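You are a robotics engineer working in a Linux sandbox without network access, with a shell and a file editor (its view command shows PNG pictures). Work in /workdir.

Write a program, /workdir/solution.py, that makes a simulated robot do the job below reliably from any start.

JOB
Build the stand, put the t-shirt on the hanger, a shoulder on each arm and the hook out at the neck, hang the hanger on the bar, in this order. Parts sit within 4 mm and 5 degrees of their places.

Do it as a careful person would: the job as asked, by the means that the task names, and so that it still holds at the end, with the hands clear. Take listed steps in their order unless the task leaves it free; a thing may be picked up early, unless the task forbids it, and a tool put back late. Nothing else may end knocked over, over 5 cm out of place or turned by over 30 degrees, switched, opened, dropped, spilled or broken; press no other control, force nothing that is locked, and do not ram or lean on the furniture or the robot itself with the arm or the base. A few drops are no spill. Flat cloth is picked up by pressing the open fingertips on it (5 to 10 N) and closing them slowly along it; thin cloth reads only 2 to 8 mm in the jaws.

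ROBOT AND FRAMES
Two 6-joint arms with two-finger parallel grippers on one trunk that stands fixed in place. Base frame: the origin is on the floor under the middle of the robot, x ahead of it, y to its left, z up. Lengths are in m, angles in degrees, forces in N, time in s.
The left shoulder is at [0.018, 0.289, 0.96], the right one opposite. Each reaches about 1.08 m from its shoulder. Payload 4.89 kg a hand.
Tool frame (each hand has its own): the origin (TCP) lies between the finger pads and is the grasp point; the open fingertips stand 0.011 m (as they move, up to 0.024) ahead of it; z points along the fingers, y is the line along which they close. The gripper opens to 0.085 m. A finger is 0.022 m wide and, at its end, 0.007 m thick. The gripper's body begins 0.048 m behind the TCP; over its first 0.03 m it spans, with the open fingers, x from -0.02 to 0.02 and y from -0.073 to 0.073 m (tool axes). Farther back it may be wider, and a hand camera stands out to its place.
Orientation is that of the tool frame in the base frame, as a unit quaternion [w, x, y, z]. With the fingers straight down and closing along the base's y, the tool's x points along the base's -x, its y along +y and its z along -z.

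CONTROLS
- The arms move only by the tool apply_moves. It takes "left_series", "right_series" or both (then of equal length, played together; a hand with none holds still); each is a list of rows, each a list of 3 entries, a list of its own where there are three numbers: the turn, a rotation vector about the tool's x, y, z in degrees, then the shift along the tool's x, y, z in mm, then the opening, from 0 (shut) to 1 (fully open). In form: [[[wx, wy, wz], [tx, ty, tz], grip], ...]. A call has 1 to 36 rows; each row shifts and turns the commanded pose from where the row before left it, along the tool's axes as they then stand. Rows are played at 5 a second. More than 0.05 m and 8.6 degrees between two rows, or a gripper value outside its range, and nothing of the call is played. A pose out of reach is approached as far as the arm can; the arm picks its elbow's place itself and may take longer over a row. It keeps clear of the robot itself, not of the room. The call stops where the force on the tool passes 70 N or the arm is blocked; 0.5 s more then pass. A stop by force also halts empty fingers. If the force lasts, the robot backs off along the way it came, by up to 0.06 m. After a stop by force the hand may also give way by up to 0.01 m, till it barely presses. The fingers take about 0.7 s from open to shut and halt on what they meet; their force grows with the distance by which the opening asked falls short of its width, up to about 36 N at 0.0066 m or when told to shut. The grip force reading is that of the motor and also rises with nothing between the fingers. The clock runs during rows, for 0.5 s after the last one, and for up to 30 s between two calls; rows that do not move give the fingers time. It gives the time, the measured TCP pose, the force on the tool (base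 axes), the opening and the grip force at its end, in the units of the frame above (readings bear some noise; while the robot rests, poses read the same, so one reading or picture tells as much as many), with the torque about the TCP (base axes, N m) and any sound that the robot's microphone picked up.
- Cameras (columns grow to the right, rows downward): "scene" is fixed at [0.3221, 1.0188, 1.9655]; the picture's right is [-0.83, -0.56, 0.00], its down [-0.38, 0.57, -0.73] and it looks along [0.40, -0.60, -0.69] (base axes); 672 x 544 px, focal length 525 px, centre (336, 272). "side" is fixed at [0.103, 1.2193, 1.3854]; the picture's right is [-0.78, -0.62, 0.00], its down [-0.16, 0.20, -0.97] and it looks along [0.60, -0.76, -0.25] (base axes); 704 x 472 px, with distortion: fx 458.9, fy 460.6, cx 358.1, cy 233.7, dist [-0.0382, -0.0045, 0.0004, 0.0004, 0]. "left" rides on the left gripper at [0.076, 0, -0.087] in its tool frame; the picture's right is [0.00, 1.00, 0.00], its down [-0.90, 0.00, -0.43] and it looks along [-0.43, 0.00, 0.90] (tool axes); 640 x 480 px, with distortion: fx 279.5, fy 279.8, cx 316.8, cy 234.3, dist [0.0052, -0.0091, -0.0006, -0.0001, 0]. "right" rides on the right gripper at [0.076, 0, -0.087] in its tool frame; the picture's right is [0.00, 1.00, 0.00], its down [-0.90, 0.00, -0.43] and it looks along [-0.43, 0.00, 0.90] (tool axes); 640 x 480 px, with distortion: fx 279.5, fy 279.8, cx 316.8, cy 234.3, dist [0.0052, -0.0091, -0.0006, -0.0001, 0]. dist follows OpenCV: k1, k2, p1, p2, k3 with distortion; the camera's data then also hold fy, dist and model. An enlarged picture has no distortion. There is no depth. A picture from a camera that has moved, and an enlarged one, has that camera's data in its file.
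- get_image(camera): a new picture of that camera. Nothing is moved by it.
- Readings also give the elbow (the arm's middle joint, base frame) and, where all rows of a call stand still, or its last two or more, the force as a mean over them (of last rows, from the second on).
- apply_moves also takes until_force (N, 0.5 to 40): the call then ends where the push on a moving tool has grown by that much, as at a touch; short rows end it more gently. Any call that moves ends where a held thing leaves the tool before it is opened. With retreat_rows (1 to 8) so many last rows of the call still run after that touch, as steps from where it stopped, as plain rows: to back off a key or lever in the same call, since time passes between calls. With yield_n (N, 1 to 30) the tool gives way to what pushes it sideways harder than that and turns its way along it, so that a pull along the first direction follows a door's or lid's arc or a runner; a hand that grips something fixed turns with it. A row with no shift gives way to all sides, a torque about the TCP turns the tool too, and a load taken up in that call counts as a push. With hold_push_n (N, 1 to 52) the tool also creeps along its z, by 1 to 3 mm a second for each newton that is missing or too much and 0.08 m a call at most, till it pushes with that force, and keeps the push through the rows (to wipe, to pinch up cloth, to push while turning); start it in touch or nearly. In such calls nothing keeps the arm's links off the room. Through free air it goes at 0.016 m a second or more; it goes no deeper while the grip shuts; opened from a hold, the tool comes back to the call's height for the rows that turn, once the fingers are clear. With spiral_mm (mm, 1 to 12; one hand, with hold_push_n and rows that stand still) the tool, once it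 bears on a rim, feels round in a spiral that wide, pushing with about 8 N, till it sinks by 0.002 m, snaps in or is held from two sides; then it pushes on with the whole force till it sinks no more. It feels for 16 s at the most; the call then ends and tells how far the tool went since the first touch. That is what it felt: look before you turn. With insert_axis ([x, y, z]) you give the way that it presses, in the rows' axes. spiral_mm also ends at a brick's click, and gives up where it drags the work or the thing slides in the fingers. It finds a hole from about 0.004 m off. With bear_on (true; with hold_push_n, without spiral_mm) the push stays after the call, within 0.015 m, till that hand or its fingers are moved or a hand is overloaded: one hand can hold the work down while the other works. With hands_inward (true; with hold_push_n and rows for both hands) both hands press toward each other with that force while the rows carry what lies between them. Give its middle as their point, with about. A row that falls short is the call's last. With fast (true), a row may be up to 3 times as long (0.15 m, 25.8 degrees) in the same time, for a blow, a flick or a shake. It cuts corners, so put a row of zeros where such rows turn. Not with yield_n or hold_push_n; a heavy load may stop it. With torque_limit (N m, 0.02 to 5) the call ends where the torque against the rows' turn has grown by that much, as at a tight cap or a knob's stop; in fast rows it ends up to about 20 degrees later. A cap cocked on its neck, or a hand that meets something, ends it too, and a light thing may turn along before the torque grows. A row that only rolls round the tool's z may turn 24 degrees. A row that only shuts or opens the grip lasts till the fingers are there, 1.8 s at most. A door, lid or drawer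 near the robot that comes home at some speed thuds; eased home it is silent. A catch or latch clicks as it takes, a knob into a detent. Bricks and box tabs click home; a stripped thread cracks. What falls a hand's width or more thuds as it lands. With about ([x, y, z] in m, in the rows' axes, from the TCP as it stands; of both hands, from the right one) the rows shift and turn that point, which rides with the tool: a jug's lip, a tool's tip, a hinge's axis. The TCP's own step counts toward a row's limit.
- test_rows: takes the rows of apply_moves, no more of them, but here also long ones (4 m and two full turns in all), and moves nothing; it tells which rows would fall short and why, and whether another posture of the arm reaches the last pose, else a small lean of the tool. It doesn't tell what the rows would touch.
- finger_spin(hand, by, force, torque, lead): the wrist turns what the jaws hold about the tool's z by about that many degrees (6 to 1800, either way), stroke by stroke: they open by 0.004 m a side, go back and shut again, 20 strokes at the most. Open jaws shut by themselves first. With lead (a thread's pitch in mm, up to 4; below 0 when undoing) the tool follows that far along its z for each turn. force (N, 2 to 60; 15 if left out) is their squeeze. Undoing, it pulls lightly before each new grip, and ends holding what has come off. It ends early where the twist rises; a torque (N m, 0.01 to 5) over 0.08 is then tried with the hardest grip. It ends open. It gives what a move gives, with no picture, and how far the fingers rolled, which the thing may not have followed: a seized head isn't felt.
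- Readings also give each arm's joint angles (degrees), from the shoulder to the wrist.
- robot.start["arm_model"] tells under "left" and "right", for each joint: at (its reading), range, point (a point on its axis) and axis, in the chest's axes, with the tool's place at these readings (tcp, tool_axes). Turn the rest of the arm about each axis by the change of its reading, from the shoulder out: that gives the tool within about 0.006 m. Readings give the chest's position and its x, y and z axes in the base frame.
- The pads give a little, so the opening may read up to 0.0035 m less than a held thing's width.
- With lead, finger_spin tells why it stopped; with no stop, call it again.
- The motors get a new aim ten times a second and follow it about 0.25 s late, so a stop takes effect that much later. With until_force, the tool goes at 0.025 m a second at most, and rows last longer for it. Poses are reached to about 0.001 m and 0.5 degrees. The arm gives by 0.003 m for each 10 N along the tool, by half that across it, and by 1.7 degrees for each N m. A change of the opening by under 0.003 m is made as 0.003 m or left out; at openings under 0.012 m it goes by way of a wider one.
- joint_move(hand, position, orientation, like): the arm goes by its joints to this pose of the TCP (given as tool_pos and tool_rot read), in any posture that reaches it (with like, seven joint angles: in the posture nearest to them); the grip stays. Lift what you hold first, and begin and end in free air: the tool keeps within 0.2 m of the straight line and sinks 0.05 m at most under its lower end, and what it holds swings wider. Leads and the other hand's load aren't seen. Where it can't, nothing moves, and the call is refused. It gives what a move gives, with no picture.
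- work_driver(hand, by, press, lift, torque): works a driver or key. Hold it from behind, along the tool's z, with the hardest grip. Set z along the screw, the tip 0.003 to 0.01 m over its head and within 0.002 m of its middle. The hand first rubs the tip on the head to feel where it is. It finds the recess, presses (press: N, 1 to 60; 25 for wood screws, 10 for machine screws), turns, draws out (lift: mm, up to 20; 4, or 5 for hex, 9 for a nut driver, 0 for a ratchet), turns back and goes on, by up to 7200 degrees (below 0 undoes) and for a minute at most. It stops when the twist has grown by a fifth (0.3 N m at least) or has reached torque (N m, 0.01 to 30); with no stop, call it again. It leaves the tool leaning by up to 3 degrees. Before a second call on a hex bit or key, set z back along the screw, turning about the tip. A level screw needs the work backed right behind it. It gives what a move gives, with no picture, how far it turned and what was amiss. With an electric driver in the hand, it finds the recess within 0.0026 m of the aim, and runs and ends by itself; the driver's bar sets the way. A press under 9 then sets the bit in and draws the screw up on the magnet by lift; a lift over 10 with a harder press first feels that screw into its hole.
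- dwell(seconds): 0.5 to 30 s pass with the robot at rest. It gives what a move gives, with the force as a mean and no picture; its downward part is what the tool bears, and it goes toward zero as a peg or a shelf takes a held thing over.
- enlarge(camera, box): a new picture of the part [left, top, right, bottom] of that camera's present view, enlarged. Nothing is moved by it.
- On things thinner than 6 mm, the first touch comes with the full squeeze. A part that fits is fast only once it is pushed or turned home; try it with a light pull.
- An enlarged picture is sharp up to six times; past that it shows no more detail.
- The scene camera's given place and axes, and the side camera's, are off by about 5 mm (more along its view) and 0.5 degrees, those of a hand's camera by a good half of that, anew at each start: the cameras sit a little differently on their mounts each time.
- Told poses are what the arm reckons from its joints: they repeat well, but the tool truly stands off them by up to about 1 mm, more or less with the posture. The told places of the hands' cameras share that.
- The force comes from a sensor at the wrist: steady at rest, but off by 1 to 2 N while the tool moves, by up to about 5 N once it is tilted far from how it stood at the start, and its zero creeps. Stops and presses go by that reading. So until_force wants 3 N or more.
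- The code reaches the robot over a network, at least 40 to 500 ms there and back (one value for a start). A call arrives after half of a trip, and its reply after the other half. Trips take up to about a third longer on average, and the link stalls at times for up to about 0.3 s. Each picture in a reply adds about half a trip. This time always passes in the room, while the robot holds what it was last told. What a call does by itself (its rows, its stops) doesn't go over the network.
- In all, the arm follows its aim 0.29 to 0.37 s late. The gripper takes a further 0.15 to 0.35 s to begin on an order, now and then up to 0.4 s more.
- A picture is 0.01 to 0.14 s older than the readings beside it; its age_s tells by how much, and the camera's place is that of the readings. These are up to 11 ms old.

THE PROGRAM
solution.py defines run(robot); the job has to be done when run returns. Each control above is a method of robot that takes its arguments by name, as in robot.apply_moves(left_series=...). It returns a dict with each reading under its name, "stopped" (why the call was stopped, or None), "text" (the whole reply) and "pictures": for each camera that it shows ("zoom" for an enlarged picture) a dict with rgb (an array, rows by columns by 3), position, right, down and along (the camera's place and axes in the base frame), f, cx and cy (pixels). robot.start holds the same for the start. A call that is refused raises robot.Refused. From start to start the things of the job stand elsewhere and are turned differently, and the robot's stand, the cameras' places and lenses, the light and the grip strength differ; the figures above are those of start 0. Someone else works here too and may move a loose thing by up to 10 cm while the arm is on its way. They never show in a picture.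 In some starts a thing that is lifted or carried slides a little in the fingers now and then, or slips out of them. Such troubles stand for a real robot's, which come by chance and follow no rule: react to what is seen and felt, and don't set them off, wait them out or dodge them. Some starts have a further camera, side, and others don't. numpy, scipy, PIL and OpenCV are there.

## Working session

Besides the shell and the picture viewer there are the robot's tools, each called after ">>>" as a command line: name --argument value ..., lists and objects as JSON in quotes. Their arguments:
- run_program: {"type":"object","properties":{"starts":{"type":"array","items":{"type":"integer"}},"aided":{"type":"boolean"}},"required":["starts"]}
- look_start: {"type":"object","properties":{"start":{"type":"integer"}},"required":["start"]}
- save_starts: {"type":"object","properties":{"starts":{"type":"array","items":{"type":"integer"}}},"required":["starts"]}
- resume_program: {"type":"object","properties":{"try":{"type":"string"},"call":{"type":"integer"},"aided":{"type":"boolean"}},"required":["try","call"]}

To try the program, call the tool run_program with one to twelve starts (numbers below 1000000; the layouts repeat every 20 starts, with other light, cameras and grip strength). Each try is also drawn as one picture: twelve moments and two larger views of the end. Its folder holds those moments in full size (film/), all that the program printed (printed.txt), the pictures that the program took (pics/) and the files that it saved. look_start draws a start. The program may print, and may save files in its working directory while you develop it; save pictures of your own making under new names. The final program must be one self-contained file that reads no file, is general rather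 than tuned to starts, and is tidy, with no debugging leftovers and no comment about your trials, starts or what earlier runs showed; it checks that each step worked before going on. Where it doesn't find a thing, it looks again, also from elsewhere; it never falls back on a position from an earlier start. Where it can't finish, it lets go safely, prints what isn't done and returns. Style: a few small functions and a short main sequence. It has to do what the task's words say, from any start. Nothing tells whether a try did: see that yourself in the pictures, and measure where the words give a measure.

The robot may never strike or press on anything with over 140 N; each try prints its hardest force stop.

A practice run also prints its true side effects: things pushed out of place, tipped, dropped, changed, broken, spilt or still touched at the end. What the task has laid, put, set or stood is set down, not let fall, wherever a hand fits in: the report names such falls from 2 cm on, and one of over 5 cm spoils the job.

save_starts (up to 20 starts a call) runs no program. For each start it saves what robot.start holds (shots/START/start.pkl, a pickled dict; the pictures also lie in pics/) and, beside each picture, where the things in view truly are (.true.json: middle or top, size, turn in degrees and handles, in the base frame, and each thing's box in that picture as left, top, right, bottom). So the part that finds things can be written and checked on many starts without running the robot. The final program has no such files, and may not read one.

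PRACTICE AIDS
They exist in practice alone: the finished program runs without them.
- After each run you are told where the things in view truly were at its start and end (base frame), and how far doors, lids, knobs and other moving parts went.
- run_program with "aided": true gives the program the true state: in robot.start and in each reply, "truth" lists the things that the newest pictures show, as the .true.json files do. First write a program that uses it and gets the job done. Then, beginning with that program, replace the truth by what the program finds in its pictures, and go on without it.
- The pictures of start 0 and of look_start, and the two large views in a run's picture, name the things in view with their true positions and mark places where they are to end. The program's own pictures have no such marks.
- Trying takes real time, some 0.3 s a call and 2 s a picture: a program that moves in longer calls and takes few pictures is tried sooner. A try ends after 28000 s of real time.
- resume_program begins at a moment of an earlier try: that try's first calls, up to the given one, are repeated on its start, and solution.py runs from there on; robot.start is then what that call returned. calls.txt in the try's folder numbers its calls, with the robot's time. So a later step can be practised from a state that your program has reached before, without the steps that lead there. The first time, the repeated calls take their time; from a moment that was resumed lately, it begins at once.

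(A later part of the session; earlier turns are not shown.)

View /tmp/m1.png

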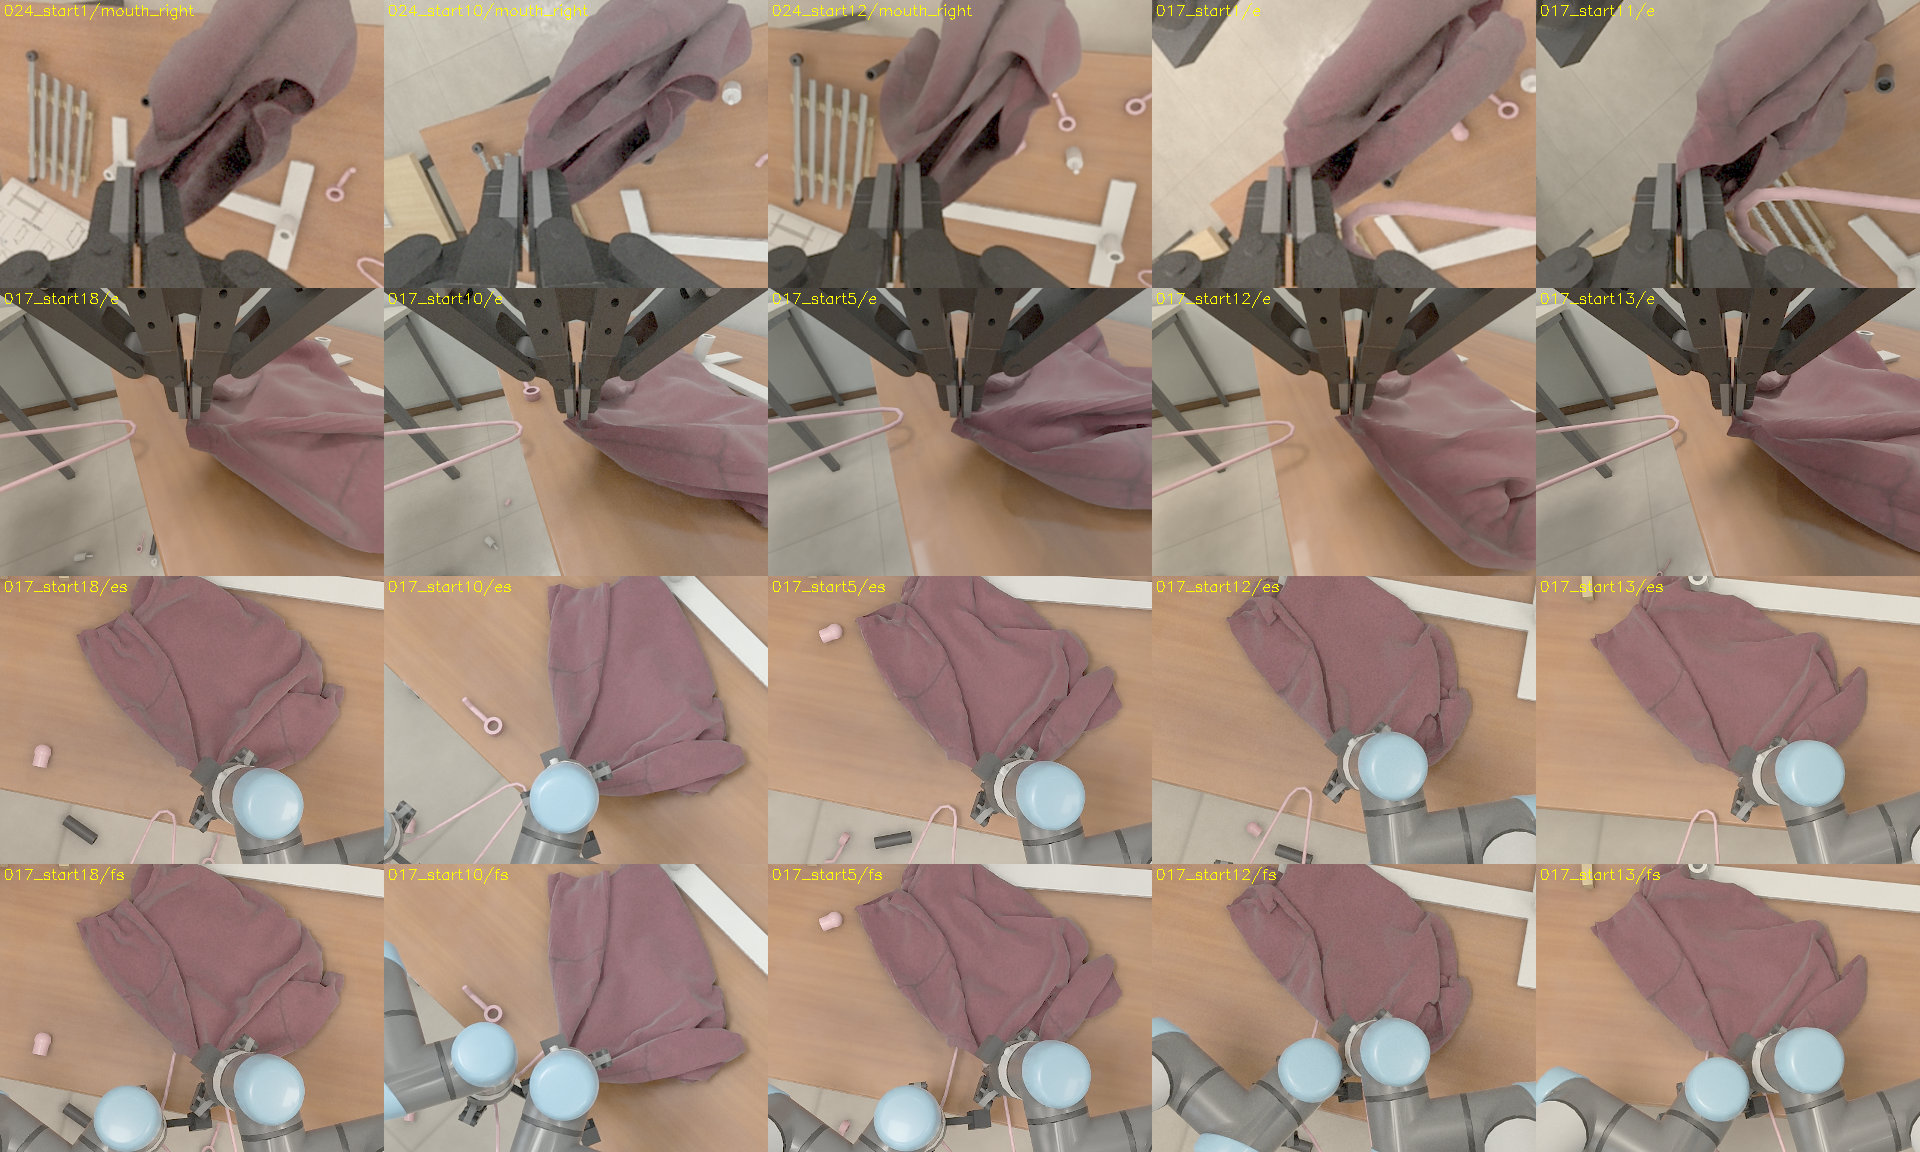

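```bash
cd /workdir; ls; wc -l src/*.py exp/dev.py exp/as2.py exp/sh12.py exp/sh15.py
```

```text
__pycache__
build.sh
dev
exp
pics
runs
shots
solution.py
src
start0
  179 src/a_core.py
   65 src/b_kin.py
   77 src/c_cam.py
  135 src/d_plan.py
   76 src/e_parts.py
  214 src/f_see.py
  152 src/g_find.py
  165 src/h_hold.py
  326 src/i_stand.py
  280 src/j_shirt.py
   22 exp/dev.py
   75 exp/as2.py
  116 exp/sh12.py
  108 exp/sh15.py
 1990 total
```

```bash
cd /workdir; for s in 20 24 26; do echo == $s; wc -l runs/025_start$s/log.txt; done; cut -c1-170 runs/025_start20/log.txt | tail -90
```

```text
== 20
50 runs/025_start20/log.txt
== 24
77 runs/025_start24/log.txt
== 26
25 runs/025_start26/log.txt
[09:14:50 t=1.5] cal -2.1,-1.8,3.1 #1:75
[09:14:51 t=2.9] cal -1.8,-0.1,4.0 #2:79
[09:15:38 t=51.1] pick left tube 1.00 err [2,-1,0] y-75 t90 gap 0.0157 
[09:15:56 t=66.7]   mouth [-1.8,-1.4,-0.6] end [-0.3,0.4,1.9] 1.1deg #3:86 87 90 90 64 75 68 75
[09:16:07 t=79.1]   pecks -11.0 
[09:16:16 t=86.3] == left tube [0,-0,-1] y92 t0 home z 0.7332 F [-1.1 -1.1  0.5]
[09:16:31 t=103.6] pick right tube 0.97 err [0,1,0] y-75 t90 gap 0.0157 
[09:16:45 t=115.9]   mouth [1.6,-1.7,0.8] end [0.1,-0.3,0.4] 1.1deg #11:91 84 94 89 71 81 72 81
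[09:16:56 t=126.5]   pecks -9.6 
[09:17:08 t=135.8] == right tube [1,-1,-1] y-83 t180 home z 0.7374 F [-0.8  1.1 -2.5]
[09:17:24 t=154.3] pick left joiner 0.83 err [-0,-1,0] y6 t0 gap 0.0249 #19:89
[09:17:37 t=164.5]   mouth [-0.1,-0.7,-1.6] end [0.6,0.9,-0.6] 0.4deg #20:89 68 89 70 97 85 97 86
[09:17:48 t=175.6]   pecks -10.0 
[09:17:56 t=182.7] == left joiner [0,-0,0] y40 t0 home z 1.0315 F [-1.1 -0.7  2.5]
[09:18:02 t=188.6]   not at its place: joiner [176,-208,0] y121 t0 found 0 #28:69
[09:18:14 t=201.2] pick right joiner 0.84 err [-0,-1,0] y121 t0 gap 0.0249 #29:90
[09:18:26 t=209.0]   mouth [-1.3,0.1,-0.4] end [-0.7,0.1,-0.0] 0.6deg #30:85 77 86 77 96 89 96 89
[09:18:36 t=219.1]   pecks -9.2 
[09:18:46 t=226.2] == right joiner [-0,-1,0] y118 t0 home z 1.0321 F [-0.3  0.   0. ]
[09:19:00 t=242.0] pick right tube 0.96 err [-0,1,0] y-75 t90 gap 0.0151 
[09:19:40 t=278.4]   mouth [0.4,-0.1,-0.7] end [1.1,0.5,-0.1] 0.3deg #38:94 90 96 90 79 83 79 84
[09:19:52 t=289.9]   pecks -9.9 
[09:20:01 t=296.6] == left tube [0,-0,0] y-13 t180 home z 1.0738 F [-0.8 -0.6  3.8]
[09:20:18 t=314.5] pick right tube 0.96 err [-1,0,0] y-75 t90 gap 0.0151 
[09:20:32 t=326.6]   mouth [-0.8,-0.2,0.6] end [0.2,-0.9,2.5] 0.1deg #46:97 92 97 91 75 91 78 94
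[09:20:42 t=337.0]   pecks -11.2 
[09:20:53 t=345.4] == right tube [-0,-2,0] y-79 t180 home z 1.0755 F [-0.3 -0.2 -0.8]
[09:21:10 t=365.9] pick right hook 0.93 err [-1,-0,-0] y-121 t2 gap 0.0267 
[09:21:45 t=398.7]   mouth [-17.5,-7.8,9.2] end [1.1,0.2,0.2] 1.5deg #54:71 54 47 65 78 82 79 82
[09:21:52 t=403.8]   mouth [-4.5,-0.4,0.0] end [0.3,0.4,-0.1] 0.5deg #62:67 62 67 58 75 84 73 85
[09:21:57 t=407.9]   mouth [-22.4,-9.6,10.1] end [0.6,0.1,-0.2] 1.1deg #70:67 55 46 61 78 82 76 82
[09:22:01 t=411.4] !! the hook does not line up; trying again 
[09:22:16 t=425.6]   mouth [-19.8,-8.6,9.6] end [-0.7,-0.4,-0.7] 1.5deg #78:68 55 44 62 75 83 75 84
[09:22:23 t=430.7]   mouth [-5.4,-0.6,0.1] end [-0.4,0.1,0.5] 1.6deg #86:68 59 68 58 77 85 77 85
[09:22:29 t=434.8]   mouth [-22.3,-9.1,9.8] end [0.3,0.1,-0.4] 0.8deg #94:65 55 45 63 77 84 75 85
[09:22:32 t=438.1] !! the hook does not line up; trying again 
[09:23:06 t=468.0]   mouth [-18.7,-8.3,9.2] end [0.3,0.1,0.1] 0.9deg #102:67 52 44 63 77 83 76 83
[09:23:12 t=472.4]   mouth [-5.4,-0.9,0.0] end [-0.4,0.4,-0.5] 0.2deg #110:66 60 66 59 77 81 76 82
[09:23:17 t=476.4]   mouth [-22.9,-9.7,10.2] end [0.3,0.5,-0.1] 0.2deg #118:65 56 46 60 78 83 77 84
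[09:23:21 t=479.8] !! the hook does not line up; trying again 
[09:23:36 t=493.9]   mouth [-18.7,-8.4,9.4] end [0.3,-0.2,0.0] 0.1deg #126:68 54 47 63 76 84 76 84
[09:23:42 t=499.0]   mouth [-4.3,-0.7,0.2] end [0.2,0.0,-0.1] 0.4deg #134:66 61 67 59 78 82 77 83
[09:23:48 t=503.1]   mouth [-22.3,-9.6,9.7] end [0.4,-0.3,-0.8] 0.6deg #142:65 55 44 64 76 82 75 83
[09:23:52 t=506.4] !! the hook does not line up; trying again 
[09:24:08 t=520.4]   mouth [-16.7,-7.9,8.6] end [0.2,-0.1,-0.2] 0.3deg #150:65 51 46 65 76 82 76 82
[09:24:14 t=525.5]   mouth [-5.1,-0.8,0.3] end [-0.7,0.6,-0.0] 1.1deg #158:67 61 69 60 75 85 76 86
[09:24:20 t=529.6]   mouth [-21.4,-9.0,10.3] end [1.6,0.9,-0.0] 0.2deg #166:66 56 45 59 76 80 72 82
[09:24:23 t=532.9] !! the hook does not line up; trying again 
[09:24:23 t=532.9] !! GAVE UP the hook does not line up 
[09:24:34 t=542.0] end base[857,92,751]y-95t0 tube[876,291,1240]y-13t180 tube[838,-107,1240]y-79t180 hook[492,492,1116]y2t89 
```

```bash
cd /workdir; cut -c1-170 runs/025_start24/log.txt; echo; cut -c1-170 runs/025_start26/log.txt
```

```text
[09:14:49 t=1.6] cal 3.3,-2.8,-5.2 #1:77
[09:14:51 t=3.4] cal 1.0,2.1,5.5 #2:79
[09:15:34 t=44.5] pick right tube 0.95 err [-0,-2,0] y-73 t90 gap 0.0156 
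[09:16:06 t=76.0]   mouth [-1.3,-1.5,0.8] end [-1.3,-0.1,1.8] 0.6deg #3:88 86 86 89 64 74 65 72
[09:16:16 t=88.4]   pecks -9.9 
[09:16:26 t=97.2] == left tube [-0,-1,-1] y-10 t180 home z 0.7329 F [ 2.8 -0.6  1. ]
[09:16:42 t=116.3] pick right tube 0.96 err [1,-1,0] y-73 t90 gap 0.0151 
[09:17:02 t=134.0]   mouth [3.1,1.2,0.5] end [-1.4,1.9,-1.1] 1.8deg #11:89 82 93 88 74 72 74 73
[09:17:14 t=146.8]   pecks -10.4 
[09:17:25 t=155.7] == right tube [0,2,-1] y-82 t180 home z 0.7320 F [0.5 1.  3.8]
[09:17:40 t=173.8] pick left joiner 0.84 err [-0,1,0] y-144 t0 gap 0.0235 #19:90
[09:17:54 t=183.9]   mouth [0.2,1.0,-0.8] end [0.3,1.4,0.8] 0.9deg #20:84 74 84 74 96 83 97 84
[09:18:08 t=196.3]   pecks -10.7 
[09:18:20 t=204.1] == left joiner [-0,-1,0] y-128 t0 home z 1.0323 F [ 1.2 -0.3  0.6]
[09:18:36 t=221.5] pick right joiner 0.82 err [0,-1,0] y175 t0 gap 0.0233 #28:88
[09:18:50 t=231.1]   mouth [0.7,-2.5,-1.6] end [1.1,0.7,-0.3] 0.3deg #29:81 74 82 77 97 85 97 86
[09:19:04 t=243.3]   pecks -10.3 
[09:19:15 t=251.2] == right joiner [0,2,0] y174 t0 home z 1.0315 F [-0.7  0.3  2.3]
[09:19:30 t=268.0] pick right tube 0.95 err [-0,-2,0] y-73 t90 gap 0.0156 
[09:20:06 t=301.5]   mouth [1.1,1.5,0.0] end [-1.1,2.9,1.8] 0.1deg #37:97 89 97 90 71 77 74 82
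[09:20:17 t=313.4]   pecks -9.8 
[09:20:27 t=320.9] == left tube [-0,-1,0] y-11 t180 home z 1.0748 F [2.6 0.4 0.9]
[09:20:42 t=339.2] pick right tube 0.95 err [0,-1,0] y-73 t90 gap 0.0151 
[09:20:56 t=352.2]   mouth [0.8,-0.3,-0.5] end [0.7,2.2,0.8] 0.3deg #45:95 91 97 91 72 91 74 94
[09:21:07 t=363.5]   pecks -10.0 
[09:21:18 t=371.6] == right tube [2,1,0] y-83 t180 home z 1.0737 F [-0.5  0.8  4. ]
[09:21:36 t=393.4] pick left hook 0.91 err [0,2,-0] y-145 t2 gap 0.0269 
[09:22:06 t=426.8] pick right hook 0.90 err [-1,-0,-0] y-5 t2 gap 0.0269 
[09:22:38 t=456.9]   mouth [0.2,0.9,-1.4] end [-0.6,0.7,0.2] 1.3deg #53:66 57 66 58 78 86 78 87
[09:22:50 t=469.5]   pecks -10.0 
[09:23:20 t=491.8]   hook yaw 91.1 want 90.6 [-1,-0,-0] y92 t6 home z 1.1078 F [4.1 0.  1.6] 67
[09:23:24 t=495.6] == left hook [1,-2,2] y92 t6 
[09:26:01 t=511.1]    stop stopped in row 5 (left hand): the held thing left the tool; the commanded pose is now the measured one [] 
[09:26:01 t=511.1] pick left hook 0.90 err [-2,1,-0] y-19 t2 gap 0.0 
[09:26:01 t=511.1] !! the hook slipped; trying again 
[09:28:14 t=546.1] pick left hook 0.85 err [-3,-0,3] y29 t173 gap 0.0271 
[09:28:49 t=578.9]   mouth [0.1,-1.4,-1.5] end [2.2,-3.3,-2.1] 2.3deg #62:64 80 68 82 66 78 70 85
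[09:29:02 t=592.0]   pecks -10.4 
[09:29:34 t=613.9]   hook yaw -102.3 want -89.4 [-4,0,9] y-95 t173 home z 1.1081 F [-0.7  2.7  8. ] 43
[09:29:38 t=617.7] == right hook [3,1,10] y-95 t173 
[09:29:52 t=634.2] pick right head 0.82 err [2,1,0] y-86 t0 gap 0.0247 
[09:30:32 t=667.0]   mouth [0.3,2.7,-0.7] end [-0.2,0.5,0.8] 0.9deg #71:76 68 78 69 79 74 83 75
[09:30:46 t=680.4]   pecks -9.7 
[09:31:00 t=688.4] == left head [-0,-3,-1] y-68 t0 home z 1.3732 F [3.2 0.1 1.6]
[09:31:12 t=704.4] pick left head 0.79 err [2,-0,0] y136 t0 gap 0.0245 
[09:31:51 t=736.4]   mouth [1.0,-1.8,-1.0] end [-0.1,0.7,-0.1] 0.5deg #79:72 77 76 78 91 77 91 77
[09:32:04 t=749.1]   pecks -10.0 
[09:32:16 t=757.2] == right head [0,2,-1] y111 t0 home z 1.3726 F [-1.1  1.5  6.9]
[09:32:27 t=769.2]   not at its place: bar [-329,-120,-18] y17 t11 found 0 
[09:32:43 t=787.9] pick right bar 0.93 err [-11,-4,0] y17 t11 gap 0.0151 
[09:33:15 t=816.2]   mouth [-0.1,2.6,-0.1] end [-0.5,-0.1,-0.4] 0.0deg #87:78 89 76 77 88 88
[09:33:26 t=824.4]   mouth [-0.1,-1.7,-0.0] end [-3.0,0.1,-1.5] 0.6deg #93:73 76 73 76 87 84 89 87
[09:33:41 t=836.2]   pecks -0.2,-10.0 
[09:33:46 t=839.9]   pecks -8.1 dT [-0.01  0.15 -0.11] 
[09:34:16 t=867.0] pick left knob 0.90 err [0,1,-0] y-159 t85 gap 0.0247 home z 1.4160 F [ 3.8 -0.1  1.3]
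[09:34:32 t=880.3]   mouth [3.9,1.8,1.0] end [0.2,-0.7,-0.0] 2.2deg #101:74 59 73 64 91 86 91 86
[09:34:45 t=892.3]   pecks -6.1 
[09:34:58 t=898.7]    stop None ['heard: snap'] 
[09:34:58 t=898.7]   press True went 7.2 F [-0.5  0.  24.1] 
[09:35:12 t=904.4]    stop stopped in row 3 (left hand): the force on the tool passed its limit at 89 N (the readings are from after the  [] home z 1.4316 F [ 3.2 -0.2 24
[09:35:12 t=904.4] travel left to [0.6778 0.214  0.8578] [  6.9481  32.5608  89.9731 117.6337  90.9953 -11.4537] at [ -2.9  16.4  77.4 182.6  76.7   1.7]: 'clock: 904.4\n
[09:35:12 t=904.4] !! the left hand did not get there: stopped in row 3 (left hand): the force on the tool passed its limit at 89 N (the readings are from after the stop)
[09:35:22 t=907.0]    stop stopped in row 6 (left hand): the force on the tool passed its limit at 101 N (the readings are from after the ['heard: pop'] 
[09:35:22 t=907.0] travel left to [0.58 0.02 1.13] [25.7828 20.7376 67.1375 87.875  90.     25.7828] at [  3.3  12.4  69.7 148.5  72.8  11.3]: 'clock: 907.0\nleft_tool_po
[09:35:22 t=907.0] !! the left hand did not get there: stopped in row 6 (left hand): the force on the tool passed its limit at 101 N (the readings are from after the stop
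[09:35:27 t=908.4]    stop stopped in row 3 (left hand): the force on the tool passed its limit at 101 N (the readings are from after the [] 
[09:35:27 t=908.4] travel left to [0.68 0.22 1.07] [ 6.0087 20.4187 76.364  96.7827 90.      6.0087] at [  2.9  11.9  68.5 143.3  73.3  14. ]: 'clock: 908.4\nleft_tool_po
[09:35:27 t=908.4] !! the left hand did not get there: stopped in row 3 (left hand): the force on the tool passed its limit at 101 N (the readings are from after the stop
[09:35:32 t=909.7]    stop stopped in row 3 (left hand): the force on the tool passed its limit at 106 N (the readings are from after the [] 
[09:35:32 t=909.7] travel left to [0.66 0.12 1.1 ] [15.0424 22.9055 68.4814 91.3869 90.     15.0424] at [  3.5  11.8  66.3 137.   74.1  17. ]: 'clock: 909.7\nleft_tool_po
[09:35:32 t=909.7] !! the left hand did not get there: stopped in row 3 (left hand): the force on the tool passed its limit at 106 N (the readings are from after the stop
[09:35:36 t=911.1]    stop stopped in row 3 (left hand): the force on the tool passed its limit at 87 N (the readings are from after the  [] 
[09:35:36 t=911.1] travel left to [0.58 0.02 1.13] [25.7828 20.7376 67.1375 87.875  90.     25.7828] at [  5.2  10.9  65.9 133.3  74.9  20.7]: 'clock: 911.1\nleft_tool_po
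[09:35:36 t=911.1] !! the left hand did not get there: stopped in row 3 (left hand): the force on the tool passed its limit at 87 N (the readings are from after the stop)
[09:35:36 t=911.1] !! GAVE UP the left hand did not get there: stopped in row 3 (left hand): the force on the tool passed its limit at 87 N (the readings are from after t
[09:35:42 t=912.6]    stop stopped in row 4 (left hand): the force on the tool passed its limit at 108 N (the readings are from after the ['heard: snap'] 
[09:35:42 t=912.6] travel left to [0.5  0.5  1.12] [-34.0945 -19.9377 115.9385 112.774   78.9467 -32.4599] at [ -2.2   4.8  71.8 129.3  72.4  15.2]: 'clock: 912.6\nleft_t

[09:15:19 t=1.7] cal 3.5,0.8,-1.7 #1:78
[09:15:21 t=3.8] cal 1.5,0.1,-6.0 #2:79
[09:16:02 t=47.2] pick right tube 0.98 err [-0,2,0] y-92 t90 gap 0.0155 
[09:16:36 t=79.5]   mouth [9.5,-2.0,-1.1] end [0.8,1.4,-0.9] 0.6deg #3:83 83 92 92 77 78 77 80
[09:16:46 t=87.3]   mouth [8.7,-2.0,-0.7] end [0.4,0.6,-0.1] 0.9deg #11:83 82 93 92 80 82 80 82
[09:17:00 t=100.0]   pecks -10.5 
[09:17:10 t=109.1] == left tube [-0,-0,0] y-32 t180 home z 0.7320 F [-1.6 -2.8 -0.3]
[09:17:28 t=131.6] pick right tube 1.00 err [-1,1,0] y-92 t90 gap 0.0152 
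[09:17:48 t=148.2]   mouth [1.7,-1.1,-2.9] end [-1.4,1.6,-1.4] 1.6deg #19:85 77 94 87 80 75 77 77
[09:18:00 t=161.6]   pecks -10.3 
[09:18:15 t=174.9] !! the tube finds no seat; trying again 
[09:18:30 t=187.1]   mouth [-0.0,-0.3,-2.8] end [-0.2,0.3,0.4] 1.5deg #27:85 81 94 91 69 81 68 82
[09:18:44 t=200.5]   pecks -9.8 
[09:18:57 t=212.2] !! the tube finds no seat; trying again 
[09:19:33 t=240.6]   mouth [-0.3,0.1,-2.3] end [0.6,-1.8,-0.2] 0.7deg #35:86 89 94 93 74 75 76 75
[09:19:45 t=253.1]   pecks -9.8 
[09:19:58 t=265.1] !! the tube finds no seat; trying again 
[09:20:11 t=275.7]   mouth [0.1,-0.4,-2.6] end [-0.3,0.1,0.6] 0.3deg #43:85 89 94 94 73 73 73 73
[09:20:22 t=288.2]   pecks -9.4 
[09:20:35 t=300.1] !! the tube finds no seat; trying again 
[09:20:47 t=310.6]   mouth [0.3,0.0,-2.5] end [-0.0,0.0,0.5] 0.6deg #51:85 90 94 93 74 75 72 75
[09:20:58 t=323.4]   pecks -10.1 
[09:21:11 t=335.5] !! the tube finds no seat; trying again 
[09:21:11 t=335.5] !! GAVE UP the tube finds no seat 
[09:21:16 t=338.9] end base[947,-68,751]y-85t0 tube[528,-500,1148]y-99t141 
```

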